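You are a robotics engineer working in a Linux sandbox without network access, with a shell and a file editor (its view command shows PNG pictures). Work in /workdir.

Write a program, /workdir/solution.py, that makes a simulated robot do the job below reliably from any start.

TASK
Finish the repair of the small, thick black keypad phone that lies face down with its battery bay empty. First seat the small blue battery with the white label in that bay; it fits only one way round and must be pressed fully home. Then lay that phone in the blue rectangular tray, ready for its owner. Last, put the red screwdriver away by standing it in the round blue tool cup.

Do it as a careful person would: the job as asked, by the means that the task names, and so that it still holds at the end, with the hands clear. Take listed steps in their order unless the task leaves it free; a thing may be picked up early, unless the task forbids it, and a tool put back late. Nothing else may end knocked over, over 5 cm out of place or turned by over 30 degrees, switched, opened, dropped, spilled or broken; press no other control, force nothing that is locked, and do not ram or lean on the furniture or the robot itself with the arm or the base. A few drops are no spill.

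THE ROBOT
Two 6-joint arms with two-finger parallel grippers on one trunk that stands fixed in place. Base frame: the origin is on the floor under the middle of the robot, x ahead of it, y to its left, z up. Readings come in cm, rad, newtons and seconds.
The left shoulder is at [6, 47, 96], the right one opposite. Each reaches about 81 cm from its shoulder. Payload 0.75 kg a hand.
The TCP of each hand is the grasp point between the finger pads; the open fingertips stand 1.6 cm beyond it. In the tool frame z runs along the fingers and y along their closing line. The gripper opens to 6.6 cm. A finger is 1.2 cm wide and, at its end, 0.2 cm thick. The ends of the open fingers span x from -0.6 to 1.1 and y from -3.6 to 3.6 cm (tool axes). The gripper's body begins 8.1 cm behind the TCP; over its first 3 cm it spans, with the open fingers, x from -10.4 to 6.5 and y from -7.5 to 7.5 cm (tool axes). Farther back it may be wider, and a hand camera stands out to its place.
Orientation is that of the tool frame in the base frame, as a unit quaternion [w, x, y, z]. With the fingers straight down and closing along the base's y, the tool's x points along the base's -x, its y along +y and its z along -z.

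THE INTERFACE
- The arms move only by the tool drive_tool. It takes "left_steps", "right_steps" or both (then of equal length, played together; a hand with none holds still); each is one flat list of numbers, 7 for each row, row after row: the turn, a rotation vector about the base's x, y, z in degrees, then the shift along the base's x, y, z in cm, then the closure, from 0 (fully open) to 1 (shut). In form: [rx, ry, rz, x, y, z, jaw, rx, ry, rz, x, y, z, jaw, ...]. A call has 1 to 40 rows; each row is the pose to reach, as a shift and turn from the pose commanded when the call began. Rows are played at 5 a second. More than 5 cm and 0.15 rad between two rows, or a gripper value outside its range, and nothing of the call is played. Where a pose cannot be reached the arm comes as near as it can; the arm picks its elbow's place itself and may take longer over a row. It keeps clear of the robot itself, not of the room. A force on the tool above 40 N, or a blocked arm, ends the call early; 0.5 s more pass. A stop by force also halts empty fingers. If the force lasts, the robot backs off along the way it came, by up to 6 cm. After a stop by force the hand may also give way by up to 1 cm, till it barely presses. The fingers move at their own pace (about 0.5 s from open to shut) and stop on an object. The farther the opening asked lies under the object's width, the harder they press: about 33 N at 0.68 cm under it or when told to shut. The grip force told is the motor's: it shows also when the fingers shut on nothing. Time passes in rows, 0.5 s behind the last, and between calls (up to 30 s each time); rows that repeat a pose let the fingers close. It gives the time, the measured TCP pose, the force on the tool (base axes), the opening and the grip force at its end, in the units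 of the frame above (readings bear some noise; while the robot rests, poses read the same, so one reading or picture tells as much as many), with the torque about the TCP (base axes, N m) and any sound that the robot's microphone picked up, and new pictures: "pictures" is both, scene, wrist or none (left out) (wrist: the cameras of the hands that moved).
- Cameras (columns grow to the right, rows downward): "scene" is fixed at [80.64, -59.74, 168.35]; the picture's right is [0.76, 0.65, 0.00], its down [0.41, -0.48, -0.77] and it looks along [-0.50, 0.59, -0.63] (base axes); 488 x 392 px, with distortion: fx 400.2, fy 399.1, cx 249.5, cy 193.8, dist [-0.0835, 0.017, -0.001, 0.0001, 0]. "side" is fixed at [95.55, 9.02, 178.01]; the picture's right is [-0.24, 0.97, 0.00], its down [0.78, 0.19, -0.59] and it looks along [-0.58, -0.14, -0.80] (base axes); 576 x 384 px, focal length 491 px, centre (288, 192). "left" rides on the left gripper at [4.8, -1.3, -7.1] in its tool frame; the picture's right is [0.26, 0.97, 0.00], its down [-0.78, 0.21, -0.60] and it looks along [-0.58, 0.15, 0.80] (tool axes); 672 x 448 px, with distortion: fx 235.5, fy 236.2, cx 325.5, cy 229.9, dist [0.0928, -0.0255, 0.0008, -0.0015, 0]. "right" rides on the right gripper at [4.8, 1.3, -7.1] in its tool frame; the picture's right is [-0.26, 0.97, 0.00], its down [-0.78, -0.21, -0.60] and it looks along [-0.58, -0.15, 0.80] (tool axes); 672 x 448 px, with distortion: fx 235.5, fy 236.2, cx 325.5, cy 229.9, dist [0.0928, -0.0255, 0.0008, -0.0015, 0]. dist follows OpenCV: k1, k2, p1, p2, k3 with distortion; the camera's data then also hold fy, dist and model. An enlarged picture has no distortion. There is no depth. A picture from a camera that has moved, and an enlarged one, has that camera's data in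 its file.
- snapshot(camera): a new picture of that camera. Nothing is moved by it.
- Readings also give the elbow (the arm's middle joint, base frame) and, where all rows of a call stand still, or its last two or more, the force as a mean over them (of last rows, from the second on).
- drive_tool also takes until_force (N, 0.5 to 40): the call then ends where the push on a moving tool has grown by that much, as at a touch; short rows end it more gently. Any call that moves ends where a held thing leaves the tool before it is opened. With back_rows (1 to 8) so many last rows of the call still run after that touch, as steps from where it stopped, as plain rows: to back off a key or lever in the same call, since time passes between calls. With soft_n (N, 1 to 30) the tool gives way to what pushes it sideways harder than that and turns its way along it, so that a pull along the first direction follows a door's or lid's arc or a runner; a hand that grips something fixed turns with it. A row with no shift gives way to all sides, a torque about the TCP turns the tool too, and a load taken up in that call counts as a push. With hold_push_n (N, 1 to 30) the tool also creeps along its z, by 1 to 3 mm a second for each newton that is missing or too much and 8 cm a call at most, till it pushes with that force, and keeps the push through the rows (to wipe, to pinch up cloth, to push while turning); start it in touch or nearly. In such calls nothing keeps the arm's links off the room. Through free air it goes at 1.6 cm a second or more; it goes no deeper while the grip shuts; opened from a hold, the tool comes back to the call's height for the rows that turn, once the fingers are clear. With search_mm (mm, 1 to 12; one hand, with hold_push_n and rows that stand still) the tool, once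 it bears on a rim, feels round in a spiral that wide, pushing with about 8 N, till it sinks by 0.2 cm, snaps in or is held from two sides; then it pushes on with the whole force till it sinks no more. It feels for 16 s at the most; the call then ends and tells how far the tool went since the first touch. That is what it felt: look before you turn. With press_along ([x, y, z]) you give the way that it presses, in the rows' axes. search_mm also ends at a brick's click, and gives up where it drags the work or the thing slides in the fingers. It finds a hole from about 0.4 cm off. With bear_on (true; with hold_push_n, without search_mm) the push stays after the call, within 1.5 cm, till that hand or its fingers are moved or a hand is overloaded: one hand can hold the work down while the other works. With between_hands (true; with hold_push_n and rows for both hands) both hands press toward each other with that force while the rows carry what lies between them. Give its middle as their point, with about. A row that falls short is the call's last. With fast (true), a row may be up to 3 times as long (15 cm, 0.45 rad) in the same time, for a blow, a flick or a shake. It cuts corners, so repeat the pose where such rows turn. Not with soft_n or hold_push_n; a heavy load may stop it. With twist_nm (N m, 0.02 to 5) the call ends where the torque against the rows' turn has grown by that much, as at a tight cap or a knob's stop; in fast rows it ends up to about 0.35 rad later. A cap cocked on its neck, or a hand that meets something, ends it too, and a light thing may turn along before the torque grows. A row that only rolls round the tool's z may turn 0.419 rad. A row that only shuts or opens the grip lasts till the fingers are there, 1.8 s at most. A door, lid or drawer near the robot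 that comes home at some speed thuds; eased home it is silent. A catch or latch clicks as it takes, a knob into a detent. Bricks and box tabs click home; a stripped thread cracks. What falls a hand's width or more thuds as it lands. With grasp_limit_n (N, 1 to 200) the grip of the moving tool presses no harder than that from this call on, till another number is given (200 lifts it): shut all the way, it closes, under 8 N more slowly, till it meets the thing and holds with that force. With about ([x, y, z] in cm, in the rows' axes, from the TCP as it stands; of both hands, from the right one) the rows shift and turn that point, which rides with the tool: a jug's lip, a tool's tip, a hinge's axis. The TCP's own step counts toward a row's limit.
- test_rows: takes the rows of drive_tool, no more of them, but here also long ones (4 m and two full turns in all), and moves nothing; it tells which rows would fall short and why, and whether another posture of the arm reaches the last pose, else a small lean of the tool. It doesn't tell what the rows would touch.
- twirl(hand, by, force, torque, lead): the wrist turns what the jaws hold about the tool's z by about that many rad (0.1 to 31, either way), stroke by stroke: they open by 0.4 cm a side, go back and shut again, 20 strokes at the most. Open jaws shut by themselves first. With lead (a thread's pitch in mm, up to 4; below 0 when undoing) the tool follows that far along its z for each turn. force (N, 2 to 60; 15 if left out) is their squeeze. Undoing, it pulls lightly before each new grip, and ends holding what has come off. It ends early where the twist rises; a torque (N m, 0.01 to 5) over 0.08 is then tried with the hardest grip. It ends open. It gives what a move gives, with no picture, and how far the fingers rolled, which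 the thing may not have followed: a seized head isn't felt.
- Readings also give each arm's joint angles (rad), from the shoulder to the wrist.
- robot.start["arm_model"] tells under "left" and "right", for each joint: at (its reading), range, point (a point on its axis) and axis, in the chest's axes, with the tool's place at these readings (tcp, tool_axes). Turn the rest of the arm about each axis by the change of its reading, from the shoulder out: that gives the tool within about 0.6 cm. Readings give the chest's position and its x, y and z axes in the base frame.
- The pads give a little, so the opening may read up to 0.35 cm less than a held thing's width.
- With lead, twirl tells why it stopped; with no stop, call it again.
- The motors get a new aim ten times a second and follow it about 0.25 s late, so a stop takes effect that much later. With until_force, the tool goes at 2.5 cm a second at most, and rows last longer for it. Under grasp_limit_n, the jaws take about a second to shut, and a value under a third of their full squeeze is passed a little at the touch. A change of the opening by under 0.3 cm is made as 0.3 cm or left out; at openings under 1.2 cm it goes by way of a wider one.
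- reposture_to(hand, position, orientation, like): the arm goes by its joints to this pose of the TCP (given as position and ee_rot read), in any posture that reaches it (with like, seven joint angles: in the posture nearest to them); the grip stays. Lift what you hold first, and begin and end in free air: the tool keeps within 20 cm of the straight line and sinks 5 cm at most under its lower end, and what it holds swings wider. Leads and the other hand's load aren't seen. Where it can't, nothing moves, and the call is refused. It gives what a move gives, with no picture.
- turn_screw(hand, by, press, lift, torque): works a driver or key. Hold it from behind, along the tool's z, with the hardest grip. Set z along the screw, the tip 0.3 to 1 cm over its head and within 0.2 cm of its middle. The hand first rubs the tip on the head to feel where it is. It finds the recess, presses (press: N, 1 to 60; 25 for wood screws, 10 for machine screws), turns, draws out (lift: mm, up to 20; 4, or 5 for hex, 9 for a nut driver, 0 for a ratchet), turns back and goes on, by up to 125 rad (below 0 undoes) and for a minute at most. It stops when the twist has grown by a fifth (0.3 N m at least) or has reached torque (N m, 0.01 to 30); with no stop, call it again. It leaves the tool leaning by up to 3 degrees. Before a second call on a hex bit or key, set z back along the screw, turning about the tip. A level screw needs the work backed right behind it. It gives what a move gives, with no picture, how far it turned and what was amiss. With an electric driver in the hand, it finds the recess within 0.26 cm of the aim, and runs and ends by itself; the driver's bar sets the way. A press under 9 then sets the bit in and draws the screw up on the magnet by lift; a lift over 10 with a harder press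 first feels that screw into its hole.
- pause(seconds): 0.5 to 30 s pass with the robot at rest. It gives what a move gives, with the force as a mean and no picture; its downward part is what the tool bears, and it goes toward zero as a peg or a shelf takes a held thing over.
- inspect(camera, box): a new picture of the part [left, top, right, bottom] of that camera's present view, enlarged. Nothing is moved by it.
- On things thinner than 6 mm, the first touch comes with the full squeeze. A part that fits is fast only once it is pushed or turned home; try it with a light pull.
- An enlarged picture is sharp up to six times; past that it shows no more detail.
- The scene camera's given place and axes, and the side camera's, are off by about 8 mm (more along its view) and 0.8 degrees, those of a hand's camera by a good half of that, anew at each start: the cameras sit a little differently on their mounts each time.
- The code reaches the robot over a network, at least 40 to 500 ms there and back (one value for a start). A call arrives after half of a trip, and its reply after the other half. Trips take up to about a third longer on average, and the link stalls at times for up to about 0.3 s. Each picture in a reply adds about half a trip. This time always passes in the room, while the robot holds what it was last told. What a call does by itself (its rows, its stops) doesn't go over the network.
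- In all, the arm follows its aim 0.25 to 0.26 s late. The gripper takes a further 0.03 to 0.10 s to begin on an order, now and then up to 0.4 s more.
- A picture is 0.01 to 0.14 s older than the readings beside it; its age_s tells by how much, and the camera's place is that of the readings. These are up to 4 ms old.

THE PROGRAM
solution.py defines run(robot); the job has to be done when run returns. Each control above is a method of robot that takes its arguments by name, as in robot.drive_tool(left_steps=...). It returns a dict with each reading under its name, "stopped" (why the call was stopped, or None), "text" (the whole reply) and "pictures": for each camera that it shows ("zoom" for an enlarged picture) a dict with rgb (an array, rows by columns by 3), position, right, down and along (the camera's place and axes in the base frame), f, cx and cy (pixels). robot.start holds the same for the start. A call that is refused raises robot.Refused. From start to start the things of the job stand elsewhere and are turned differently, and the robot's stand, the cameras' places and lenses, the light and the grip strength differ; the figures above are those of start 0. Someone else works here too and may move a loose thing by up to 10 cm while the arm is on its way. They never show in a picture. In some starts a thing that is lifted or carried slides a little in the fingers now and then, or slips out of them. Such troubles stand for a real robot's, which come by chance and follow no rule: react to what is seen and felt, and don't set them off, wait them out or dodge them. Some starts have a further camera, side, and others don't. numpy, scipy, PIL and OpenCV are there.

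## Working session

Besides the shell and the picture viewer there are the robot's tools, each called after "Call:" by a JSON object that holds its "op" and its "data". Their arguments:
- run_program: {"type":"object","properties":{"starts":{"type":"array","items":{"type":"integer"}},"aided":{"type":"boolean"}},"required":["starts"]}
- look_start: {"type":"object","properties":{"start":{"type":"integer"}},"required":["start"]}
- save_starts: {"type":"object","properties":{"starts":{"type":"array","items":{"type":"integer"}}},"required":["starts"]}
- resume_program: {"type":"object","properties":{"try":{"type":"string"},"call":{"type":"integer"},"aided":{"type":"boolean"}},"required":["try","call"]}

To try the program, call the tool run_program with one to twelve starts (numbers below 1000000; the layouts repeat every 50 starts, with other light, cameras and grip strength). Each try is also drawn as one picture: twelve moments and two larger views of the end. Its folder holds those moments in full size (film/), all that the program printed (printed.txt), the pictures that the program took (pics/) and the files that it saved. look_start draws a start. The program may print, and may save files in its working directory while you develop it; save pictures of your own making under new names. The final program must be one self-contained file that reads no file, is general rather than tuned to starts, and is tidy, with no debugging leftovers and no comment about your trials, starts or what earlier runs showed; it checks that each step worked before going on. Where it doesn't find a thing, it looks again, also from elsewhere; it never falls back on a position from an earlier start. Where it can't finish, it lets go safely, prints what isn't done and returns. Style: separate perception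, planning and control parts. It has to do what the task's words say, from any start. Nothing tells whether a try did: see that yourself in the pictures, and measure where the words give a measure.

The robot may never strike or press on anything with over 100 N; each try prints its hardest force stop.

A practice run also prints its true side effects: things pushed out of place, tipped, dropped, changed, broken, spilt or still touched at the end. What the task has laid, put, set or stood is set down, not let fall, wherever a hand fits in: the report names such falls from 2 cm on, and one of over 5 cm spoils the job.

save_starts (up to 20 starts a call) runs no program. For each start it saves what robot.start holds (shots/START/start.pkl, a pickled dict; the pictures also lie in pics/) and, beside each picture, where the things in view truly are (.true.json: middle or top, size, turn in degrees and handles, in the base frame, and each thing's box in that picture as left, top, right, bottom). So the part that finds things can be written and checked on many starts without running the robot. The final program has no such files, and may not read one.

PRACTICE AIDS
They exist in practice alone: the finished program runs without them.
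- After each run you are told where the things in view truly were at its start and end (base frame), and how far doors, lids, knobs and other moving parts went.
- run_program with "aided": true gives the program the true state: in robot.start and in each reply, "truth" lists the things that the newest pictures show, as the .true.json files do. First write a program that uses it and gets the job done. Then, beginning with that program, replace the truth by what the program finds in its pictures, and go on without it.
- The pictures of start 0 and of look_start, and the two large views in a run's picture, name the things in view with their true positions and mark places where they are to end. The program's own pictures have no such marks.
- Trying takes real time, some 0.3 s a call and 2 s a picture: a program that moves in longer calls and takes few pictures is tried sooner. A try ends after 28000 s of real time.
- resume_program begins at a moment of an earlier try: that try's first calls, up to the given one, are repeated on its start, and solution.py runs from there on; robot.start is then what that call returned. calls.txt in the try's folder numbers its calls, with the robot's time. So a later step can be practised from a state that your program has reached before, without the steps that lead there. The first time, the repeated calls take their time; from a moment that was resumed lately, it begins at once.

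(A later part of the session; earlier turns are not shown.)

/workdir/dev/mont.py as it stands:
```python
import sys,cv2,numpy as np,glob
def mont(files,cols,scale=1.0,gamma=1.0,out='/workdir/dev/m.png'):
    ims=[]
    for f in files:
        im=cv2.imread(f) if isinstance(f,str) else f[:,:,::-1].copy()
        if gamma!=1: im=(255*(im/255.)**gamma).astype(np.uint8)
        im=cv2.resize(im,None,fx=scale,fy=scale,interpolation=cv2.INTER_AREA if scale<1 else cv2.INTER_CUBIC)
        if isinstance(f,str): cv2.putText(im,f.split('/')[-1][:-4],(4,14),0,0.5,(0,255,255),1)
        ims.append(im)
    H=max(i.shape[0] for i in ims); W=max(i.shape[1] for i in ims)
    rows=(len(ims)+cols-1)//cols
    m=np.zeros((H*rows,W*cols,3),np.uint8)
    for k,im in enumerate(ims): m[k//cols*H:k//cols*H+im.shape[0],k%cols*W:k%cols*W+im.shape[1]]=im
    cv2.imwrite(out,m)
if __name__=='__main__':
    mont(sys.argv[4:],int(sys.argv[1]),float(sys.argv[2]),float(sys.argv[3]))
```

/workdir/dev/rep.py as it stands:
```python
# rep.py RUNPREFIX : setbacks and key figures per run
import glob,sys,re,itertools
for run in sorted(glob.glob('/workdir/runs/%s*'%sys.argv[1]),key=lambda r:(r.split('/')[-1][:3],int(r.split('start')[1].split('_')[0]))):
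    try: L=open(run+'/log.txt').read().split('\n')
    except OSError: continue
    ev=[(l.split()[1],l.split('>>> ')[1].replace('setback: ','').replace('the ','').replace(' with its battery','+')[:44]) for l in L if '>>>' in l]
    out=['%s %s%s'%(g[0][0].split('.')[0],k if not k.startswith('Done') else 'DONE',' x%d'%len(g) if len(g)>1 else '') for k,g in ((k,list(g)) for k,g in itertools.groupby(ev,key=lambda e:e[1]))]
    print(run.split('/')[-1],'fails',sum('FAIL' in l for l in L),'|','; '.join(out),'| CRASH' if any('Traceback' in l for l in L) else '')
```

Call:
{"op": "run_program", "data": {"starts": [386,391,400,407,412,415,419,423,428,434,441,444]}}

```text
start 386: the program ran to its end; ended at 465 s after 296 calls; force stops 0; side effects: none; picture: runs/042_start386/film.png
truly, at the start (base frame, cm): keypad phone middle [45.5, -7.5, 90.7], turned 38.0 degrees; blue parts tray middle [48.8, 24.6, 91.7], turned -1.0 degrees; red screwdriver middle [37.5, 5.8, 90.5], turned -16.0 degrees; blue tool cup middle [66.1, 7.5, 94.3], turned -90.0 degrees; swivel cap middle [35.9, 0.3, 90.6], turned to -0.0 degrees (shut 0.0, open 360.0); blue battery middle [49.0, -18.0, 90.3], turned -90.0 degrees
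truly, at the end (base frame, cm): keypad phone middle [48.9, 24.6, 91.1], turned -1.0 degrees; blue parts tray middle [48.8, 24.6, 91.7], turned -1.0 degrees; red screwdriver middle [65.0, 9.4, 95.8], turned 45.0 degrees; blue tool cup middle [66.1, 7.5, 94.3], turned -90.0 degrees; blue battery middle [48.9, 23.1, 91.5], turned -3.0 degrees; silver middle frame middle [59.6, 31.2, 90.3], turned -2.0 degrees
truly, parts that move: swivel cap turns from 0 (shut) to 360 (open) degrees: -0 at the start, -0.1 to -0 on the way, -0.1 at the end; power button slides from 0 (shut) to 1 (open) mm: -0 at the start, -0 to -0 on the way, -0 at the end; swivel cap turns from 0 (shut) to 360 (open) degrees: -0 at the start, -0 to -0 on the way, -0 at the end; swivel cap turns from 0 (shut) to 360 (open) degrees: 0 at the start, 0 to 0 on the way, 0 at the end; tweezers leg turns from 0 (shut) to 3 (open) degrees: 3 at the start, 3 to 3 on the way, 3 at the end; left board screw turns from 0 (shut) to 1080 (open) degrees: 0 at the start, 0 to 0 on the way, 0 at the end; right board screw turns from 0 (shut) to 1080 (open) degrees: 0 at the start, 0 to 0 on the way, 0 at the end; SIM tray slides from 0 (shut) to 22 (open) mm: 0 at the start, 0 to 0 on the way, 0 at the end
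Done: the battery is home, the phone lies in the tray and the screwdriver stands in the cup.

start 391: the program ran to its end; ended at 493 s after 321 calls; force stops 0; side effects: none; picture: runs/042_start391/film.png
truly, at the start (base frame, cm): keypad phone middle [30.7, -11.8, 90.7], turned -143.0 degrees; blue parts tray middle [38.4, 28.2, 91.7], turned 124.0 degrees; red screwdriver middle [35.5, 6.2, 90.5], turned 17.0 degrees; blue tool cup middle [63.3, 8.2, 94.3], turned -83.0 degrees; swivel cap middle [37.2, 0.7, 90.6], turned to -0.0 degrees (shut 0.0, open 360.0); blue battery middle [44.0, -18.0, 90.3], turned -90.0 degrees; phone battery middle [59.2, -7.1, 90.7], turned -36.0 degrees; opened phone middle [59.9, -6.1, 90.8], turned -36.0 degrees; red work mat top [61.3, -17.3, 90.3], turned -90.0 degrees; silver middle frame middle [54.6, 31.2, 90.3], turned -2.0 degrees
truly, at the end (base frame, cm): keypad phone middle [38.3, 28.4, 91.1], turned -56.0 degrees; blue parts tray middle [38.4, 28.2, 91.7], turned 124.0 degrees; red screwdriver middle [61.1, 8.2, 95.8], turned 95.0 degrees; blue tool cup middle [63.3, 8.2, 94.3], turned -83.0 degrees; blue battery middle [37.0, 27.5, 91.5], turned -56.0 degrees; silver middle frame middle [54.6, 31.2, 90.3], turned -2.0 degrees; old screen middle [61.1, -36.5, 90.1], turned -91.0 degrees; white glue tube middle [62.0, -36.2, 91.4], turned -78.0 degrees; plum 6.5 inch screen guard middle [60.0, -26.4, 90.0], turned -77.0 degrees
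truly, parts that move: swivel cap turns from 0 (shut) to 360 (open) degrees: -0 at the start, -0 to -0 on the way, -0 at the end; power button slides from 0 (shut) to 1 (open) mm: -0 at the start, -0 to -0 on the way, -0 at the end; left board screw turns from 0 (shut) to 1080 (open) degrees: 0 at the start, 0 to 0 on the way, 0 at the end; swivel cap turns from 0 (shut) to 360 (open) degrees: -0 at the start, -0 to -0 on the way, -0 at the end; swivel cap turns from 0 (shut) to 360 (open) degrees: 0 at the start, 0 to 0 on the way, 0 at the end; tweezers leg turns from 0 (shut) to 3 (open) degrees: 3 at the start, 3 to 3 on the way, 3 at the end; swivel cap turns from 0 (shut) to 360 (open) degrees: -3.8 at the start, -3.8 to -3.8 on the way, -3.8 at the end; swivel cap turns from 0 (shut) to 360 (open) degrees: -4.1 at the start, -4.1 to -4.1 on the way, -4.1 at the end
Done: the battery is home, the phone lies in the tray and the screwdriver stands in the cup.

start 400: the program ran to its end; ended at 334 s after 207 calls; force stops 0; side effects: none; picture: runs/042_start400/film.png
truly, at the start (base frame, cm): keypad phone middle [35.6, -0.6, 90.7], turned -27.0 degrees; blue parts tray middle [42.2, 27.0, 91.7], turned -168.0 degrees; red screwdriver middle [50.7, 13.3, 90.5], turned -97.0 degrees; blue tool cup middle [63.6, 13.1, 94.3], turned 93.0 degrees; swivel cap middle [44.9, 14.0, 90.6], turned to -0.0 degrees (shut 0.0, open 360.0); blue battery middle [44.0, -13.0, 90.3], turned -90.0 degrees; torch box lid middle [67.6, -41.6, 95.3], turned to -0.0 degrees (shut 0.0, open 105.0); old screen middle [61.1, -31.5, 90.1], turned -91.0 degrees; white glue tube middle [62.0, -31.1, 91.4], turned -78.0 degrees; head torch middle [67.5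, -41.8, 92.3], turned -84.0 degrees; phone battery middle [59.2, -2.1, 90.7], turned -36.0 degrees
truly, at the end (base frame, cm): keypad phone middle [42.2, 27.0, 91.1], turned 12.0 degrees; blue parts tray middle [42.2, 27.0, 91.7], turned -168.0 degrees; red screwdriver middle [62.5, 15.2, 95.9], turned 33.0 degrees; blue tool cup middle [63.6, 13.1, 94.3], turned 93.0 degrees; blue battery middle [42.5, 25.5, 91.5], turned 12.0 degrees; silver middle frame middle [54.6, 36.2, 90.3], turned -2.0 degrees; old screen middle [61.1, -31.5, 90.1], turned -91.0 degrees; white glue tube middle [62.0, -31.1, 91.4], turned -78.0 degrees
truly, parts that move: swivel cap turns from 0 (shut) to 360 (open) degrees: -0 at the start, -0 to -0 on the way, -0 at the end; torch box lid turns from 0 (shut) to 105 (open) degrees: -0 at the start, -0 to -0 on the way, -0 at the end; right board screw turns from 0 (shut) to 1080 (open) degrees: 0 at the start, 0 to 0 on the way, 0 at the end; left board screw turns from 0 (shut) to 1080 (open) degrees: 0 at the start, 0 to 0 on the way, 0 at the end; swivel cap turns from 0 (shut) to 360 (open) degrees: -0 at the start, -0 to -0 on the way, -0 at the end; swivel cap turns from 0 (shut) to 360 (open) degrees: 0 at the start, 0 to 0 on the way, 0 at the end; tweezers leg turns from 0 (shut) to 3 (open) degrees: 3 at the start, 3 to 3 on the way, 3 at the end; power button slides from 0 (shut) to 1 (open) mm: -0 at the start, -0 to -0 on the way, -0 at the end
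Done: the battery is home, the phone lies in the tray and the screwdriver stands in the cup.

start 407: the program ran to its end; ended at 353 s after 237 calls; force stops 0; side effects: none; picture: runs/042_start407/film.png
truly, at the start (base frame, cm): keypad phone middle [37.0, -6.8, 90.7], turned -124.0 degrees; blue parts tray middle [31.9, 16.0, 91.7], turned 64.0 degrees; red screwdriver middle [45.8, 7.6, 90.5], turned -164.0 degrees; blue tool cup middle [53.8, 12.2, 94.3], turned 17.0 degrees; swivel cap middle [44.2, 13.1, 90.6], turned to -0.0 degrees (shut 0.0, open 360.0); blue battery middle [44.0, -18.0, 90.3], turned -90.0 degrees; old screen middle [61.1, -36.5, 90.1], turned -91.0 degrees; white glue tube middle [62.0, -36.1, 91.4], turned -78.0 degrees; torch box lid middle [67.6, -46.6, 95.3], turned to -0.0 degrees (shut 0.0, open 105.0); head torch middle [67.5, -46.8, 92.3], turned -84.0 degrees; silver middle frame middle [54.6, 31.2, 90.3], turned -2.0 degrees; plum 6.5 inch screen guard middle [60.0, -26.4, 90.0], turned -77.0 degrees; clear torch box middle [67.6, -46.7, 92.3], turned -84.0 degrees
truly, at the end (base frame, cm): keypad phone middle [31.7, 15.7, 91.1], turned -117.0 degrees; blue parts tray middle [31.9, 16.0, 91.7], turned 64.0 degrees; red screwdriver middle [55.9, 12.8, 95.8], turned 115.0 degrees; blue tool cup middle [53.8, 12.2, 94.3], turned 17.0 degrees; blue battery middle [30.4, 16.4, 91.5], turned -117.0 degrees; silver middle frame middle [54.6, 31.2, 90.3], turned -2.0 degrees; old screen middle [61.1, -36.5, 90.1], turned -91.0 degrees; white glue tube middle [62.0, -36.1, 91.4], turned -78.0 degrees; plum 6.5 inch screen guard middle [60.0, -26.4, 90.0], turned -77.0 degrees; swivel cap middle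 [57.6, 13.2, 101.3], turned to 3.6 degrees (shut 0.0, open 360.0)
truly, parts that move: swivel cap turns from 0 (shut) to 360 (open) degrees: -0 at the start, -0 to 3.6 on the way, 3.6 at the end; torch box lid turns from 0 (shut) to 105 (open) degrees: -0 at the start, -0 to -0 on the way, -0 at the end; power button slides from 0 (shut) to 1 (open) mm: -0 at the start, -0 to -0 on the way, -0 at the end; swivel cap turns from 0 (shut) to 360 (open) degrees: -0 at the start, -0 to -0 on the way, -0 at the end; swivel cap turns from 0 (shut) to 360 (open) degrees: 0 at the start, 0 to 0 on the way, 0 at the end; tweezers leg turns from 0 (shut) to 3 (open) degrees: 3 at the start, 3 to 3 on the way, 3 at the end; swivel cap turns from 0 (shut) to 360 (open) degrees: 3.4 at the start, 3.4 to 3.4 on the way, 3.4 at the end; swivel cap turns from 0 (shut) to 360 (open) degrees: 3.6 at the start, 3.6 to 3.6 on the way, 3.6 at the end
Done: the battery is home, the phone lies in the tray and the screwdriver stands in the cup.

start 412: the program ran to its end; ended at 592 s after 383 calls; force stops 0; side effects: none; picture: runs/042_start412/film.png
truly, at the start (base frame, cm): keypad phone middle [39.2, -17.9, 90.7], turned -9.0 degrees; blue parts tray middle [44.4, 23.2, 91.7], turned 74.0 degrees; red screwdriver middle [45.9, -0.7, 90.5], turned 98.0 degrees; blue tool cup middle [58.3, 5.2, 94.3], turned 142.0 degrees; blue battery middle [49.0, -23.0, 90.3], turned -90.0 degrees; swivel cap middle [51.7, 0.1, 90.6], turned to -0.0 degrees (shut 0.0, open 360.0); silver middle frame middle [59.6, 26.2, 90.3], turned -2.0 degrees
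truly, at the end (base frame, cm): keypad phone middle [44.4, 23.0, 91.1], turned 74.0 degrees; blue parts tray middle [44.4, 23.0, 91.7], turned 74.0 degrees; red screwdriver middle [60.5, 4.8, 95.8], turned 130.0 degrees; blue tool cup middle [58.3, 5.2, 94.3], turned 142.0 degrees; blue battery middle [45.9, 22.6, 91.5], turned 74.0 degrees; silver middle frame middle [59.6, 26.2, 90.3], turned -2.0 degrees
truly, parts that move: swivel cap turns from 0 (shut) to 360 (open) degrees: -0 at the start, -59.2 to -0 on the way, -59.2 at the end; power button slides from 0 (shut) to 1 (open) mm: -0 at the start, -0 to -0 on the way, -0 at the end; swivel cap turns from 0 (shut) to 360 (open) degrees: -0 at the start, -0 to -0 on the way, -0 at the end; swivel cap turns from 0 (shut) to 360 (open) degrees: 0 at the start, 0 to 0 on the way, 0 at the end; left board screw turns from 0 (shut) to 1080 (open) degrees: 0 at the start, 0 to 0 on the way, 0 at the end; right board screw turns from 0 (shut) to 1080 (open) degrees: 0 at the start, 0 to 0 on the way, 0 at the end; tweezers leg turns from 0 (shut) to 3 (open) degrees: 3 at the start, 3 to 3 on the way, 3 at the end; swivel cap turns from 0 (shut) to 360 (open) degrees: 1.5 at the start, 1.5 to 1.5 on the way, 1.5 at the end
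Done: the battery is home, the phone lies in the tray and the screwdriver stands in the cup.

start 415: the program ran to its end; ended at 519 s after 356 calls; force stops 0; side effects: none; picture: runs/042_start415/film.png
truly, at the start (base frame, cm): keypad phone middle [30.8, -2.7, 90.7], turned -160.0 degrees; blue parts tray middle [39.9, 25.7, 91.7], turned -51.0 degrees; red screwdriver middle [44.5, 7.0, 90.5], turned 113.0 degrees; blue tool cup middle [61.1, 7.5, 94.3], turned -90.0 degrees; swivel cap middle [49.8, 9.3, 90.6], turned to -0.0 degrees (shut 0.0, open 360.0); blue battery middle [44.0, -18.0, 90.3], turned -90.0 degrees; old screen middle [61.1, -36.5, 90.1], turned -91.0 degrees; white glue tube middle [62.0, -36.1, 91.4], turned -78.0 degrees; torch box lid middle [67.6, -46.6, 95.3], turned to -0.0 degrees (shut 0.0, open 105.0); silver middle frame middle [54.6, 31.2, 90.3], turned -2.0 degrees; head torch middle [67.5, -46.8, 92.3], turned -84.0 degrees; plum 6.5 inch screen guard middle [60.0, -26.4, 90.0], turned -77.0 degrees; clear torch box middle [67.6, -46.7, 92.3], turned -84.0 degrees
truly, at the end (base frame, cm): keypad phone middle [39.9, 25.9, 91.1], turned -52.0 degrees; blue parts tray middle [39.8, 25.8, 91.7], turned -52.0 degrees; red screwdriver middle [62.4, 5.8, 95.8], turned 89.0 degrees; blue tool cup middle [61.1, 7.5, 94.3], turned -90.0 degrees; blue battery middle [38.6, 25.0, 91.5], turned -52.0 degrees; power button middle [43.8, 25.7, 91.1], slid to -0.0 (shut 0.0, open 0.1); silver middle frame middle [54.6, 31.2, 90.3], turned -2.0 degrees; old screen middle [61.1, -36.5, 90.1], turned -91.0 degrees; white glue tube middle [62.0, -36.1, 91.4], turned -78.0 degrees; plum 6.5 inch screen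 guard middle [60.0, -26.4, 90.0], turned -77.0 degrees
truly, parts that move: swivel cap turns from 0 (shut) to 360 (open) degrees: -0 at the start, -0 to 0.9 on the way, 0.9 at the end; torch box lid turns from 0 (shut) to 105 (open) degrees: -0 at the start, -0 to -0 on the way, -0 at the end; SIM tray slides from 0 (shut) to 22 (open) mm: 0 at the start, 0 to 0 on the way, 0 at the end; left board screw turns from 0 (shut) to 1080 (open) degrees: 0 at the start, 0 to 0 on the way, 0 at the end; power button slides from 0 (shut) to 1 (open) mm: -0 at the start, -0 to -0 on the way, -0 at the end; swivel cap turns from 0 (shut) to 360 (open) degrees: -0 at the start, -0 to -0 on the way, -0 at the end; swivel cap turns from 0 (shut) to 360 (open) degrees: 0 at the start, 0 to 0 on the way, 0 at the end; tweezers leg turns from 0 (shut) to 3 (open) degrees: 3 at the start, 3 to 3 on the way, 3 at the end
Done: the battery is home, the phone lies in the tray and the screwdriver stands in the cup.

start 419: the program ran to its end; ended at 442 s after 287 calls; force stops 0; side effects: none; picture: runs/042_start419/film.png
truly, at the start (base frame, cm): keypad phone middle [33.8, -7.5, 90.7], turned 31.0 degrees; blue parts tray middle [32.0, 17.6, 91.7], turned 177.0 degrees; red screwdriver middle [42.6, 19.6, 90.5], turned -16.0 degrees; blue tool cup middle [61.1, 7.5, 94.3], turned -90.0 degrees; swivel cap middle [41.0, 14.1, 90.6], turned to -0.0 degrees (shut 0.0, open 360.0); blue battery middle [44.0, -18.0, 90.3], turned -90.0 degrees; silver middle frame middle [54.6, 31.2, 90.3], turned -2.0 degrees; phone battery middle [59.2, -7.1, 90.7], turned -36.0 degrees; opened phone middle [59.9, -6.1, 90.8], turned -36.0 degrees; red work mat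 top [61.3, -17.3, 90.3], turned -90.0 degrees
truly, at the end (base frame, cm): keypad phone middle [31.9, 17.4, 91.1], turned -3.0 degrees; blue parts tray middle [32.0, 17.6, 91.7], turned 177.0 degrees; red screwdriver middle [60.1, 9.5, 95.8], turned 30.0 degrees; blue tool cup middle [61.0, 7.5, 94.3], turned -90.0 degrees; blue battery middle [31.9, 15.9, 91.5], turned -4.0 degrees; silver middle frame middle [54.6, 31.2, 90.3], turned -2.0 degrees; old screen middle [61.1, -36.5, 90.1], turned -91.0 degrees; white glue tube middle [62.0, -36.1, 91.4], turned -78.0 degrees; plum 6.5 inch screen guard middle [60.0, -26.4, 90.0], turned -77.0 degrees
truly, parts that move: swivel cap turns from 0 (shut) to 360 (open) degrees: -0 at the start, -0 to -0 on the way, -0 at the end; power button slides from 0 (shut) to 1 (open) mm: -0 at the start, -0 to -0 on the way, -0 at the end; swivel cap turns from 0 (shut) to 360 (open) degrees: -0 at the start, -0 to -0 on the way, -0 at the end; swivel cap turns from 0 (shut) to 360 (open) degrees: 0 at the start, 0 to 0 on the way, 0 at the end; tweezers leg turns from 0 (shut) to 3 (open) degrees: 3 at the start, 3 to 3 on the way, 3 at the end; left board screw turns from 0 (shut) to 1080 (open) degrees: 0 at the start, 0 to 0 on the way, 0 at the end; right board screw turns from 0 (shut) to 1080 (open) degrees: 0 at the start, 0 to 0 on the way, 0 at the end; swivel cap turns from 0 (shut) to 360 (open) degrees: -1.2 at the start, -1.2 to -1.2 on the way, -1.2 at the end
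Done: the battery is home, the phone lies in the tray and the screwdriver stands in the cup.

start 423: the program ran to its end; ended at 391 s after 227 calls; force stops 0; side effects: keypad phone/battery tipped; picture: runs/042_start423/film.png
truly, at the start (base frame, cm): keypad phone middle [37.1, 2.4, 90.7], turned 6.0 degrees; blue parts tray middle [33.0, 30.8, 91.7], turned -115.0 degrees; red screwdriver middle [50.1, 11.6, 90.5], turned -74.0 degrees; blue tool cup middle [53.9, 20.6, 94.3], turned -84.0 degrees; swivel cap middle [44.6, 10.0, 90.6], turned to -0.0 degrees (shut 0.0, open 360.0); silver middle frame middle [54.6, 36.2, 90.3], turned -2.0 degrees; torch box lid middle [67.6, -41.6, 95.3], turned to -0.0 degrees (shut 0.0, open 105.0); old screen middle [61.1, -31.5, 90.1], turned -91.0 degrees; white glue tube middle [62.0, -31.1, 91.4], turned -78.0 degrees; head torch middle [67.5, -41.8, 92.3], turned -84.0 degrees; blue battery middle [44.0, -13.0, 90.3], turned -90.0 degrees
truly, at the end (base frame, cm): keypad phone middle [39.0, -2.7, 90.7], turned 9.0 degrees; blue parts tray middle [33.0, 30.8, 91.7], turned -115.0 degrees; red screwdriver middle [50.1, 11.6, 90.5], turned -74.0 degrees; blue tool cup middle [53.9, 20.6, 94.3], turned -84.0 degrees; silver middle frame middle [54.6, 36.2, 90.3], turned -2.0 degrees; swivel cap middle [44.6, 10.0, 90.6], turned to -0.0 degrees (shut 0.0, open 360.0); old screen middle [61.1, -31.5, 90.1], turned -91.0 degrees; white glue tube middle [62.0, -31.1, 91.4], turned -78.0 degrees
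truly, parts that move: swivel cap turns from 0 (shut) to 360 (open) degrees: -0 at the start, -0 to -0 on the way, -0 at the end; torch box lid turns from 0 (shut) to 105 (open) degrees: -0 at the start, -0 to -0 on the way, -0 at the end; power button slides from 0 (shut) to 1 (open) mm: -0 at the start, -0 to -0 on the way, -0 at the end; left board screw turns from 0 (shut) to 1080 (open) degrees: 0 at the start, 0 to 0 on the way, 0 at the end; swivel cap turns from 0 (shut) to 360 (open) degrees: -0 at the start, -0 to -0 on the way, -0 at the end; swivel cap turns from 0 (shut) to 360 (open) degrees: 0 at the start, 0 to 0 on the way, 0 at the end; tweezers leg turns from 0 (shut) to 3 (open) degrees: 3 at the start, 3 to 3 on the way, 3 at the end; SIM tray slides from 0 (shut) to 22 (open) mm: 0 at the start, 0 to 0 on the way, 0 at the end
Not done: seating the battery, laying the phone in the tray, standing the screwdriver in the cup; cannot find the battery

start 428: the program ran to its end; ended at 298 s after 209 calls; force stops 0; side effects: none; picture: runs/042_start428/film.png
truly, at the start (base frame, cm): keypad phone middle [29.9, -4.5, 90.7], turned -112.0 degrees; blue parts tray middle [45.7, 14.3, 91.7], turned 95.0 degrees; red screwdriver middle [31.1, 9.0, 90.5], turned 25.0 degrees; blue tool cup middle [59.6, 8.1, 94.3], turned 88.0 degrees; swivel cap middle [33.6, 3.8, 90.6], turned to -0.0 degrees (shut 0.0, open 360.0); blue battery middle [44.0, -18.0, 90.3], turned -90.0 degrees; phone battery middle [59.2, -7.1, 90.7], turned -36.0 degrees; opened phone middle [59.9, -6.1, 90.8], turned -36.0 degrees; red work mat top [61.3, -17.3, 90.3], turned -90.0 degrees; silver middle frame middle [54.6, 31.2, 90.3], turned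 -2.0 degrees
truly, at the end (base frame, cm): keypad phone middle [45.7, 14.2, 91.1], turned -85.0 degrees; blue parts tray middle [45.7, 14.3, 91.7], turned 95.0 degrees; red screwdriver middle [61.7, 7.6, 95.8], turned 71.0 degrees; blue tool cup middle [59.6, 8.1, 94.3], turned 88.0 degrees; silver middle frame middle [54.6, 31.2, 90.3], turned -2.0 degrees; blue battery middle [44.2, 14.1, 91.5], turned -85.0 degrees; old screen middle [61.1, -36.5, 90.1], turned -91.0 degrees; white glue tube middle [62.0, -36.2, 91.4], turned -78.0 degrees; power button middle [48.9, 11.9, 91.1], slid to -0.0 (shut 0.0, open 0.1); plum 6.5 inch screen guard middle [60.0, -26.4, 90.0], turned -77.0 degrees
truly, parts that move: swivel cap turns from 0 (shut) to 360 (open) degrees: -0 at the start, -0 to -0 on the way, -0 at the end; right board screw turns from 0 (shut) to 1080 (open) degrees: 0 at the start, 0 to 0 on the way, 0 at the end; SIM tray slides from 0 (shut) to 22 (open) mm: 0 at the start, 0 to 0 on the way, 0 at the end; left board screw turns from 0 (shut) to 1080 (open) degrees: 0 at the start, 0 to 0 on the way, 0 at the end; swivel cap turns from 0 (shut) to 360 (open) degrees: -0 at the start, -0 to -0 on the way, -0 at the end; swivel cap turns from 0 (shut) to 360 (open) degrees: 0 at the start, 0 to 0 on the way, 0 at the end; tweezers leg turns from 0 (shut) to 3 (open) degrees: 3 at the start, 3 to 3 on the way, 3 at the end; power button slides from 0 (shut) to 1 (open) mm: -0 at the start, -0 to -0 on the way, -0 at the end
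Done: the battery is home, the phone lies in the tray and the screwdriver stands in the cup.

start 434: the program ran to its end; ended at 413 s after 294 calls; force stops 0; side effects: none; picture: runs/042_start434/film.png
truly, at the start (base frame, cm): keypad phone middle [39.7, 2.1, 90.7], turned -54.0 degrees; blue parts tray middle [31.1, 21.5, 91.7], turned 175.0 degrees; red screwdriver middle [41.1, 18.7, 90.5], turned 30.0 degrees; blue tool cup middle [61.1, 12.5, 94.3], turned -90.0 degrees; swivel cap middle [44.0, 13.7, 90.6], turned to -0.0 degrees (shut 0.0, open 360.0); blue battery middle [44.0, -13.0, 90.3], turned -90.0 degrees; torch box lid middle [67.6, -41.6, 95.3], turned to -0.0 degrees (shut 0.0, open 105.0); old screen middle [61.1, -31.5, 90.1], turned -91.0 degrees; white glue tube middle [62.0, -31.1, 91.4], turned -78.0 degrees; head torch middle [67.5, -41.8, 92.3], turned -84.0 degrees
truly, at the end (base frame, cm): keypad phone middle [30.9, 21.4, 91.1], turned -6.0 degrees; blue parts tray middle [31.0, 21.5, 91.7], turned 175.0 degrees; red screwdriver middle [62.0, 10.4, 95.8], turned -7.0 degrees; blue tool cup middle [61.1, 12.5, 94.3], turned -90.0 degrees; blue battery middle [30.7, 19.9, 91.5], turned -6.0 degrees; silver middle frame middle [54.6, 36.2, 90.3], turned -2.0 degrees; old screen middle [61.1, -31.5, 90.1], turned -91.0 degrees; white glue tube middle [62.0, -31.1, 91.4], turned -78.0 degrees
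truly, parts that move: swivel cap turns from 0 (shut) to 360 (open) degrees: -0 at the start, -0 to -0 on the way, -0 at the end; torch box lid turns from 0 (shut) to 105 (open) degrees: -0 at the start, -0 to -0 on the way, -0 at the end; swivel cap turns from 0 (shut) to 360 (open) degrees: -0 at the start, -0 to -0 on the way, -0 at the end; swivel cap turns from 0 (shut) to 360 (open) degrees: 0 at the start, 0 to 0 on the way, 0 at the end; tweezers leg turns from 0 (shut) to 3 (open) degrees: 3 at the start, 3 to 3 on the way, 3 at the end; power button slides from 0 (shut) to 1 (open) mm: -0 at the start, -0 to -0 on the way, -0 at the end; left board screw turns from 0 (shut) to 1080 (open) degrees: 0 at the start, 0 to 0 on the way, 0 at the end; right board screw turns from 0 (shut) to 1080 (open) degrees: 0 at the start, 0 to 0 on the way, 0 at the end
Done: the battery is home, the phone lies in the tray and the screwdriver stands in the cup.

start 441: the program ran to its end; ended at 504 s after 240 calls; force stops 0; side effects: none; picture: runs/042_start441/film.png
truly, at the start (base frame, cm): keypad phone middle [30.7, -11.8, 90.7], turned -142.0 degrees; blue parts tray middle [38.4, 28.2, 91.7], turned 124.0 degrees; red screwdriver middle [35.5, 6.2, 90.5], turned 17.0 degrees; blue tool cup middle [63.3, 8.2, 94.3], turned -83.0 degrees; swivel cap middle [37.2, 0.7, 90.6], turned to -0.0 degrees (shut 0.0, open 360.0); blue battery middle [44.0, -18.0, 90.3], turned -90.0 degrees; phone battery middle [59.2, -7.1, 90.7], turned -36.0 degrees; opened phone middle [59.9, -6.1, 90.8], turned -36.0 degrees; red work mat top [61.3, -17.3, 90.3], turned -90.0 degrees; silver middle frame middle [54.6, 31.2, 90.3], turned -2.0 degrees
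truly, at the end (base frame, cm): keypad phone middle [38.3, 28.4, 91.1], turned -56.0 degrees; blue parts tray middle [38.3, 28.3, 91.7], turned 124.0 degrees; red screwdriver middle [65.5, 7.8, 95.9], turned 81.0 degrees; blue tool cup middle [63.3, 8.2, 94.3], turned -83.0 degrees; blue battery middle [37.0, 27.5, 91.5], turned -56.0 degrees; silver middle frame middle [54.6, 31.2, 90.3], turned -2.0 degrees; old screen middle [61.1, -36.5, 90.1], turned -91.0 degrees; white glue tube middle [62.0, -36.1, 91.4], turned -78.0 degrees; plum 6.5 inch screen guard middle [60.0, -26.4, 90.0], turned -77.0 degrees
truly, parts that move: swivel cap turns from 0 (shut) to 360 (open) degrees: -0 at the start, -0 to -0 on the way, -0 at the end; right board screw turns from 0 (shut) to 1080 (open) degrees: 0 at the start, 0 to 0 on the way, 0 at the end; swivel cap turns from 0 (shut) to 360 (open) degrees: -0 at the start, -0 to -0 on the way, -0 at the end; swivel cap turns from 0 (shut) to 360 (open) degrees: 0 at the start, 0 to 0 on the way, 0 at the end; power button slides from 0 (shut) to 1 (open) mm: -0 at the start, -0 to -0 on the way, -0 at the end; tweezers leg turns from 0 (shut) to 3 (open) degrees: 3 at the start, 3 to 3 on the way, 3 at the end; swivel cap turns from 0 (shut) to 360 (open) degrees: -0.7 at the start, -0.7 to -0.7 on the way, -0.7 at the end; swivel cap turns from 0 (shut) to 360 (open) degrees: -1.2 at the start, -1.2 to -1.2 on the way, -1.2 at the end
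Done: the battery is home, the phone lies in the tray and the screwdriver stands in the cup.

start 444: the program ran to its end; ended at 995 s after 618 calls; force stops 0; side effects: none; picture: runs/042_start444/film.png
truly, at the start (base frame, cm): keypad phone middle [38.3, -0.1, 90.7], turned 79.0 degrees; blue parts tray middle [39.1, 27.0, 91.7], turned -150.0 degrees; red screwdriver middle [40.2, 13.7, 90.5], turned 98.0 degrees; blue tool cup middle [54.9, 9.5, 94.3], turned 15.0 degrees; swivel cap middle [46.0, 14.5, 90.6], turned to -0.0 degrees (shut 0.0, open 360.0); silver middle frame middle [54.6, 31.2, 90.3], turned -2.0 degrees; blue battery middle [44.0, -18.0, 90.3], turned -90.0 degrees; old screen middle [61.1, -36.5, 90.1], turned -91.0 degrees; white glue tube middle [62.0, -36.1, 91.4], turned -78.0 degrees; torch box lid middle [67.6, -46.6, 95.3], turned to -0.0 degrees (shut 0.0, open 105.0); head torch middle [67.5, -46.8, 92.3], turned -84.0 degrees; plum 6.5 inch screen guard middle [60.0, -26.4, 90.0], turned -77.0 degrees; clear torch box middle [67.6, -46.7, 92.3], turned -84.0 degrees
truly, at the end (base frame, cm): keypad phone middle [35.2, -5.3, 90.7], turned 70.0 degrees; blue parts tray middle [39.1, 27.0, 91.7], turned -150.0 degrees; red screwdriver middle [40.2, 13.7, 90.5], turned 98.0 degrees; blue tool cup middle [54.9, 9.5, 94.3], turned 15.0 degrees; silver middle frame middle [54.6, 31.2, 90.3], turned -2.0 degrees; swivel cap middle [46.0, 14.5, 90.6], turned to -0.0 degrees (shut 0.0, open 360.0); blue battery middle [39.5, -6.9, 91.6], turned 127.0 degrees; old screen middle [61.1, -36.5, 90.1], turned -91.0 degrees; white glue tube middle [62.0, -36.1, 91.4], turned -78.0 degrees; plum 6.5 inch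 screen guard middle [60.0, -26.4, 90.0], turned -77.0 degrees
truly, parts that move: swivel cap turns from 0 (shut) to 360 (open) degrees: -0 at the start, -0 to -0 on the way, -0 at the end; torch box lid turns from 0 (shut) to 105 (open) degrees: -0 at the start, -0 to -0 on the way, -0 at the end; swivel cap turns from 0 (shut) to 360 (open) degrees: -0 at the start, -0 to -0 on the way, -0 at the end; tweezers leg turns from 0 (shut) to 3 (open) degrees: 3 at the start, 3 to 3 on the way, 3 at the end; swivel cap turns from 0 (shut) to 360 (open) degrees: 0 at the start, 0 to 0 on the way, 0 at the end; power button slides from 0 (shut) to 1 (open) mm: -0 at the start, -0 to -0 on the way, -0 at the end; left board screw turns from 0 (shut) to 1080 (open) degrees: 0 at the start, 0 to 0 on the way, 0 at the end; right board screw turns from 0 (shut) to 1080 (open) degrees: 0 at the start, 0 to 0 on the way, 0 at the end
Not done: seating the battery, laying the phone in the tray, standing the screwdriver in the cup; cannot find the phone
```

```bash
cd /workdir/dev; python rep.py 042; grep -v "slide\|lean\|viewpoint\|watch\|Tray\|Cup " ../runs/042_start423/log.txt | cut -c1-150 | sed -n '/injected 2/,$p' | head -60
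```

```text
042_start386 fails 1 | 0 NO SIDE; 37 injected 1; 47 injected 2; 106 injected 1; 118 injected 2; 229 injected 1; 238 injected 2; 307 injected 1; 319 injected 2; 464 DONE 
042_start391 fails 2 | 39 injected 1 x2; 78 injected 2; 170 injected 1; 178 injected 2; 207 phone+ slipped out of fingers x2; 365 injected 1; 377 injected 2; 492 DONE 
042_start400 fails 0 | 36 injected 1; 49 injected 2; 149 injected 1; 160 injected 2; 248 injected 1; 261 injected 2; 332 DONE 
042_start407 fails 0 | 32 injected 1; 42 injected 2; 140 injected 1; 150 injected 2; 184 phone+ slipped out of fingers; 269 injected 1; 279 injected 2; 351 DONE 
042_start412 fails 3 | 29 injected 1; 37 injected 2; 88 injected 1; 96 injected 2; 185 injected 1; 192 injected 2; 216 phone+ slipped out of fingers x3; 424 injected 1; 448 injected 2; 559 screwdriver meets cup's rim; 591 DONE 
042_start415 fails 3 | 30 injected 1; 39 injected 2; 140 injected 1; 146 injected 2; 166 phone+ slipped out of fingers x2; 293 injected 1; 313 screwdriver has moved; 327 injected 2; 349 screwdriver slipped out of fingers x2; 518 DONE 
042_start419 fails 4 | 32 phone has moved; 47 injected 1; 58 injected 2; 111 injected 1; 121 injected 2; 232 injected 1; 239 injected 2; 333 injected 1; 345 injected 2; 441 DONE 
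042_start423 fails 23 | 28 injected 1; 38 injected 2; 77 battery slipped out of fingers; 174 cannot find battery x3; 383 Not done: seating battery, laying phone in t 
042_start428 fails 1 | 37 injected 1; 48 injected 2; 146 injected 1; 156 injected 2; 220 injected 1; 233 injected 2; 296 DONE 
042_start434 fails 11 | 34 injected 1; 40 tray has moved; 50 injected 2; 104 injected 1; 112 injected 2; 218 injected 1; 228 injected 2; 325 injected 1; 337 injected 2; 412 DONE 
042_start441 fails 0 | 46 injected 1; 62 injected 2; 183 injected 1; 214 injected 2; 327 injected 1; 344 injected 2; 501 DONE 
042_start444 fails 345 | 0 NO SIDE; 28 phone has moved; 55 injected 1 x2; 87 injected 2; 125 battery slipped out of fingers; 154 battery is lost from sight x2; 422 phone cannot be seen from near; 607 cannot find phone x3; 982 Not done: seating battery, laying phone in t 
 32   38.0 >>> setback: injected 2
 33   40.2 PLAN battery right cost 1.1 y 0.0 tilt -18 roll 0 cam +1 goal tilt 18
 35   47.3   travel right [ 43.11 -13.23  95.06] err [-0.07  0.18  1.18] 3.0 q [ 0.82  0.62  1.14 -0.22  1.24 -2.32]
 36   47.3 v015_Batter doubt 2.2275586897030766 sup 1.00 seen 1.00 delta [-0.16 -0.23 -0.04 -0.59  0.82  0.33] 
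 40   47.3 PLAN battery right cost 1.1 y 0.0 tilt -18 roll 0 cam +1 goal tilt 18
 42   51.9   travel right [ 42.94 -13.16  92.56] err [0.26 0.12 0.05] 0.4 q [ 0.82  0.62  1.27 -0.23  1.06 -2.3 ]
 43   51.9 v018_Batter doubt 0.8 sup 1.00 seen 1.00 delta [ 0.02  0.04 -0.    0.48 -0.2  -0.15] 
 48   58.9   settle [0.01 0.11 0.  ] 0.2 h 0.98
 52   64.7   settle [-0.06 -0.01  0.05] 0.3 h 0.14
 53   64.7 v019_Batter doubt 0.3 sup 1.00 seen 1.00 delta [ 0.    0.01  0.03  0.09 -0.04 -0.03] 
 53   64.7   settle [-0.07 -0.01  0.02] 0.3 h 0.11
 54   66.6   GRIP 3.78
 56   68.4 v020_held sup 1.00 seen 0.78 delta [-0.1   0.03  0.02  0.05 -0.1  -0.07]
 57   77.0 STOPPED stopped in row 37 (right hand): the held thing left the tool; the commanded pose is now the measured one
 57   77.0 >>> setback: the battery slipped out of the fingers
 71  100.7   travel right [ 25.   -40.89 113.  ] err [0.35 0.21 0.81] 0.8 q [ 0.31 -0.26  1.56  0.    1.88  0.23]
 77  100.7 v021_Batter_FAIL doubt 2.0
 84  117.7   travel left [ 32.   28.2 110. ] err [-0.14  0.07 -0.43] 0.9 q [-0.71 -0.03  1.51  0.13  1.52 -0.7 ]
 87  126.0 FORCE left [-6.8, 12.5, -12.7]
 87  126.0   travel left [ 32.    9.4 110. ] err [0.1  0.05 0.09] 1.1 q [-1.05  0.48  0.87  0.19  1.67 -1.02]
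 90  131.9 FORCE left [-16.7, 16.0, -14.3]
 90  131.9   travel left [ 42.   14.1 110. ] err [-0.12  0.24  0.52] 0.6 q [-0.79  0.58  0.7   0.13  1.71 -0.77]
 92  134.6 FORCE left [-13.8, 13.4, -12.0]
 93  139.2   travel left [ 44.    30.55 110.  ] err [ 0.16 -0.22 -0.47] 0.6 q [-0.45  0.28  1.17  0.08  1.52 -0.44]
 95  145.7   travel left [ 25.    40.89 113.  ] err [ 0.09 -0.1   0.42] 0.3 q [-0.31 -0.3   1.59 -0.    1.84 -0.32]
 97  150.4   travel right [ 32.  -28.2 110. ] err [ 0.05 -0.03 -0.41] 1.1 q [ 0.69 -0.01  1.49 -0.11  1.54  0.61]
100  158.7   travel right [ 32.   -9.4 110. ] err [-0.08 -0.09  0.03] 0.8 q [ 1.04  0.48  0.87 -0.17  1.69  0.93]
102  158.7 v022_Batter_FAIL doubt 2.0
103  158.7 v023_Batter_FAIL doubt 2.0
104  158.7 v024_Batter_FAIL doubt 2.0
106  167.1   travel right [ 42.  -14.1 110. ] err [-0.18 -0.2   0.16] 0.5 q [ 0.79  0.59  0.7  -0.12  1.72  0.68]
109  174.4   travel right [ 44.   -30.55 110.  ] err [0.13 0.15 0.  ] 0.5 q [ 0.44  0.29  1.14 -0.07  1.56  0.36]
111  174.4 v025_Batter_FAIL doubt 2.0
111  174.4 >>> setback: cannot find the battery
117  178.2 v026_Batter_FAIL doubt 2.0
120  178.2 v027_Batter_FAIL doubt 2.0
123  178.2 v028_Batter_FAIL doubt 2.0
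127  199.7   travel right [ 25.   -40.89 113.  ] err [0.39 0.05 0.29] 0.4 q [ 0.31 -0.27  1.58 -0.    1.85  0.24]
131  199.7 v029_Batter_FAIL doubt 2.0
136  199.7 v030_Batter_FAIL doubt 2.0
141  218.9   travel left [ 32.   28.2 110. ] err [-0.12  0.16 -0.43] 0.8 q [-0.7  -0.03  1.51  0.13  1.52 -0.7 ]
144  227.7   travel left [ 32.    9.4 110. ] err [ 0.07 -0.01  0.11] 0.7 q [-1.04  0.48  0.87  0.18  1.68 -1.02]
147  234.0 FORCE left [-12.7, 12.6, -13.7]
147  234.0   travel left [ 42.   14.1 110. ] err [-0.17  0.15 -0.08] 0.3 q [-0.8   0.58  0.72  0.14  1.7  -0.77]
150  242.0   travel left [ 44.    30.55 110.  ] err [ 0.1  -0.02  0.15] 0.7 q [-0.44  0.27  1.16  0.07  1.53 -0.44]
152  249.1   travel left [ 25.    40.89 113.  ] err [0.11 0.03 0.11] 0.3 q [-0.31 -0.3   1.61 -0.    1.83 -0.31]
154  253.9   travel right [ 32.  -28.2 110. ] err [-0.06 -0.15 -0.3 ] 0.9 q [ 0.7  -0.02  1.5  -0.11  1.54  0.61]
157  262.6   travel right [ 32.   -9.4 110. ] err [-0.09 -0.05  0.25] 0.7 q [ 1.04  0.48  0.86 -0.16  1.69  0.93]
159  262.6 v031_Batter_FAIL doubt 2.0
160  262.6 v032_Batter_FAIL doubt 2.0
161  262.6 v033_Batter_FAIL doubt 2.0
163  271.4   travel right [ 42.  -14.1 110. ] err [ 0.08  0.04 -0.04] 0.3 q [ 0.79  0.61  0.68 -0.12  1.73  0.68]
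166  279.1   travel right [ 44.   -30.55 110.  ] err [-0.04 -0.08 -0.06] 0.9 q [ 0.44  0.28  1.15 -0.06  1.55  0.36]
168  279.1 v034_Batter_FAIL doubt 2.0
169  279.1 v035_Batter_FAIL doubt 2.0
170  279.1 v036_Batter_FAIL doubt 2.0
170  279.1 >>> setback: cannot find the battery
172  289.8   travel right [ 25.   -40.89 113.  ] err [0.13 0.11 0.43] 0.3 q [ 0.32 -0.28  1.58 -0.    1.86  0.24]
174  289.8 v037_Phone doubt 2.0 sup 0.95 seen 1.00 delta [-0.03 -0.08 -0.06 -0.09  0.13 -0.02] 
181  289.8 v038_Batter_FAIL doubt 2.0
```

View /workdir/runs/042_start423/film.png

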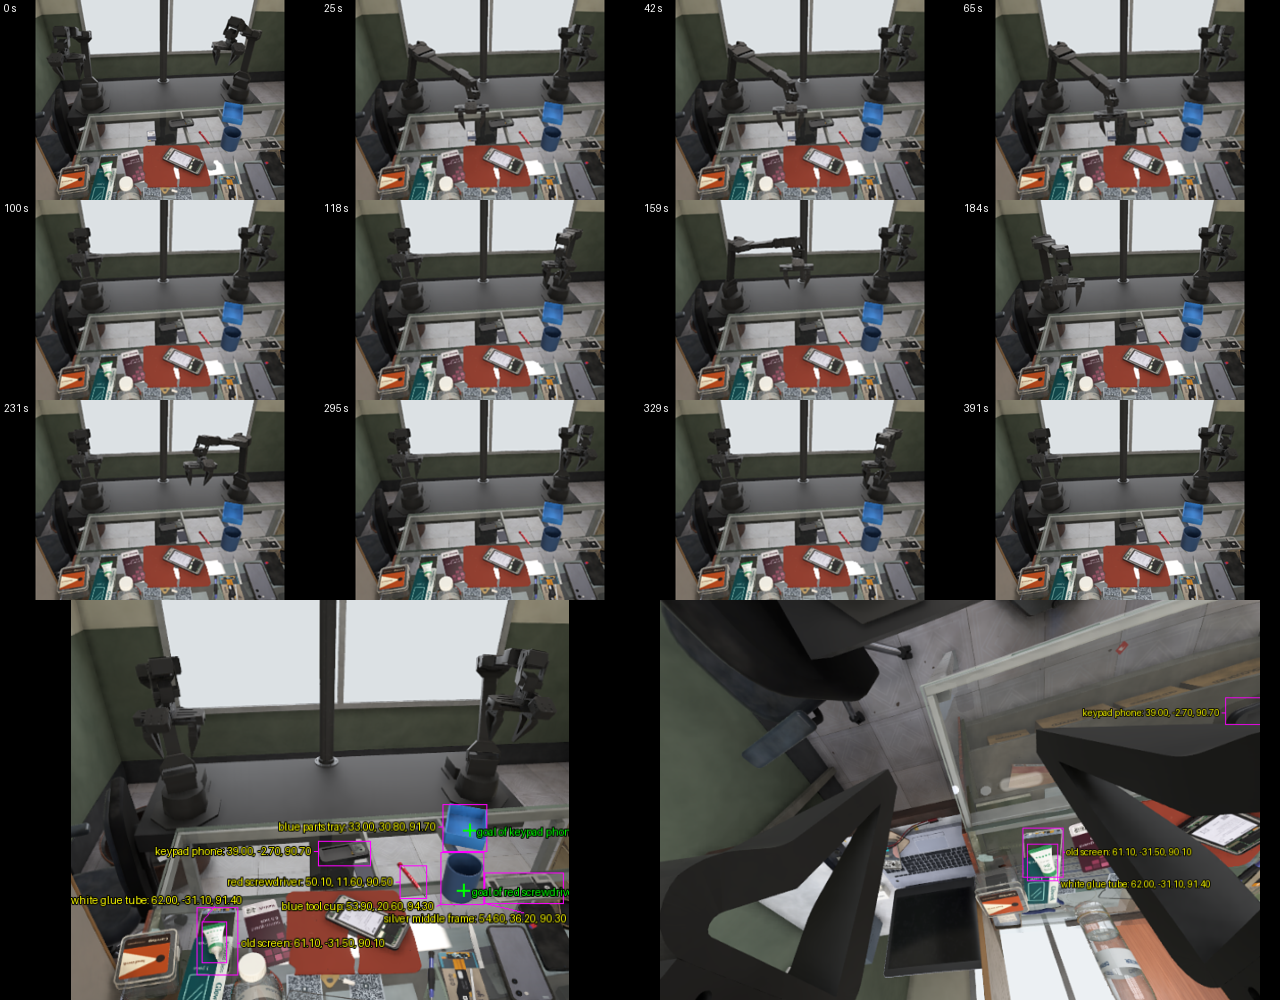

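```bash
cd /workdir/dev; ls ../runs/042_start423/pics | grep png | sed -n 28,75p | tr '\n' ' '; ls ../runs/042_start423/film; sed -n '/^ 54 /,/^ 71 /p' ../runs/042_start423/log.txt | cut -c1-160; cat pm.py
```

```text
046_zoom.png 047_zoom.png 048_zoom.png 051_zoom.png 064_zoom.png 067_zoom.png 071_right.png 072_zoom.png 073_zoom.png 074_side.png 075_scene.png 076_zoom.png 077_zoom.png 078_zoom.png 079_zoom.png 081_zoom.png 082_zoom.png 086_zoom.png 087_zoom.png 088_side.png 089_scene.png 090_zoom.png 091_zoom.png 092_zoom.png 093_zoom.png 094_zoom.png 096_zoom.png 097_zoom.png 101_left.png 105_left.png 108_left.png 112_left.png 117_right.png 121_right.png 122_zoom.png 123_zoom.png 124_zoom.png 128_right.png 131_right.png 132_zoom.png 135_right.png 136_zoom.png 137_zoom.png 138_side.png 139_zoom.png 140_scene.png 141_zoom.png 142_zoom.png 00_0s.png
01_25s.png
02_42s.png
03_65s.png
04_100s.png
05_118s.png
06_159s.png
07_184s.png
08_231s.png
09_295s.png
10_329s.png
11_391s.png
 54   66.6   GRIP 3.78
 55   68.4     slide [ 0.   -0.04 -0.62] 0.7
 56   68.4 v020_held sup 1.00 seen 0.78 delta [-0.1   0.03  0.02  0.05 -0.1  -0.07]
 56   68.4   viewpoint ['phone'] [3.35 1.68 2.2 ]
 57   77.0 STOPPED stopped in row 37 (right hand): the held thing left the tool; the commanded pose is now the measured one
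 57   77.0 >>> setback: the battery slipped out of the fingers
 71  100.7   travel right [ 25.   -40.89 113.  ] err [0.35 0.21 0.81] 0.8 q [ 0.31 -0.26  1.56  0.    1.88  0.23]
# pm.py RUN cols scale lo hi : montage of a run's own pictures
from lib import *
run=glob.glob('/workdir/runs/%s*'%sys.argv[1])[0]; ims=[]
for f in sorted(glob.glob(run+'/pics/*.png')):
    n=int(os.path.basename(f)[:3])
    if int(sys.argv[4])<=n<=int(sys.argv[5]):
        im=cv2.imread(f)[...,::-1]; im=(255*(im/255.)**0.75).astype(np.uint8).copy(); j=json.load(open(f[:-3]+'json'))
        s=672/max(im.shape[1],im.shape[0]*1.5); im=cv2.resize(im,None,fx=s,fy=s)
        cv2.putText(im,os.path.basename(f)[:-4],(5,30),0,1.1,(255,255,0),2); ims.append(im); print(n,j['position'],j['along'])
mont(ims,int(sys.argv[2]),float(sys.argv[3]))
```

```bash
cd /workdir/dev; python - <<'E'
from lib import *
R='/workdir/runs/042_start423/pics/'
ims=[]
for n in ('071_right','072_zoom','086_zoom','087_zoom','121_right','128_right'):
    im=cv2.imread(R+n+'.png')[...,::-1]; im=(255*(im/255.)**0.75).astype(np.uint8).copy(); s=672/max(im.shape[1],im.shape[0]*1.5); ims.append(cv2.resize(im,None,fx=s,fy=s))
mont(ims,3,0.9)
E
```

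```text
(no output)
```

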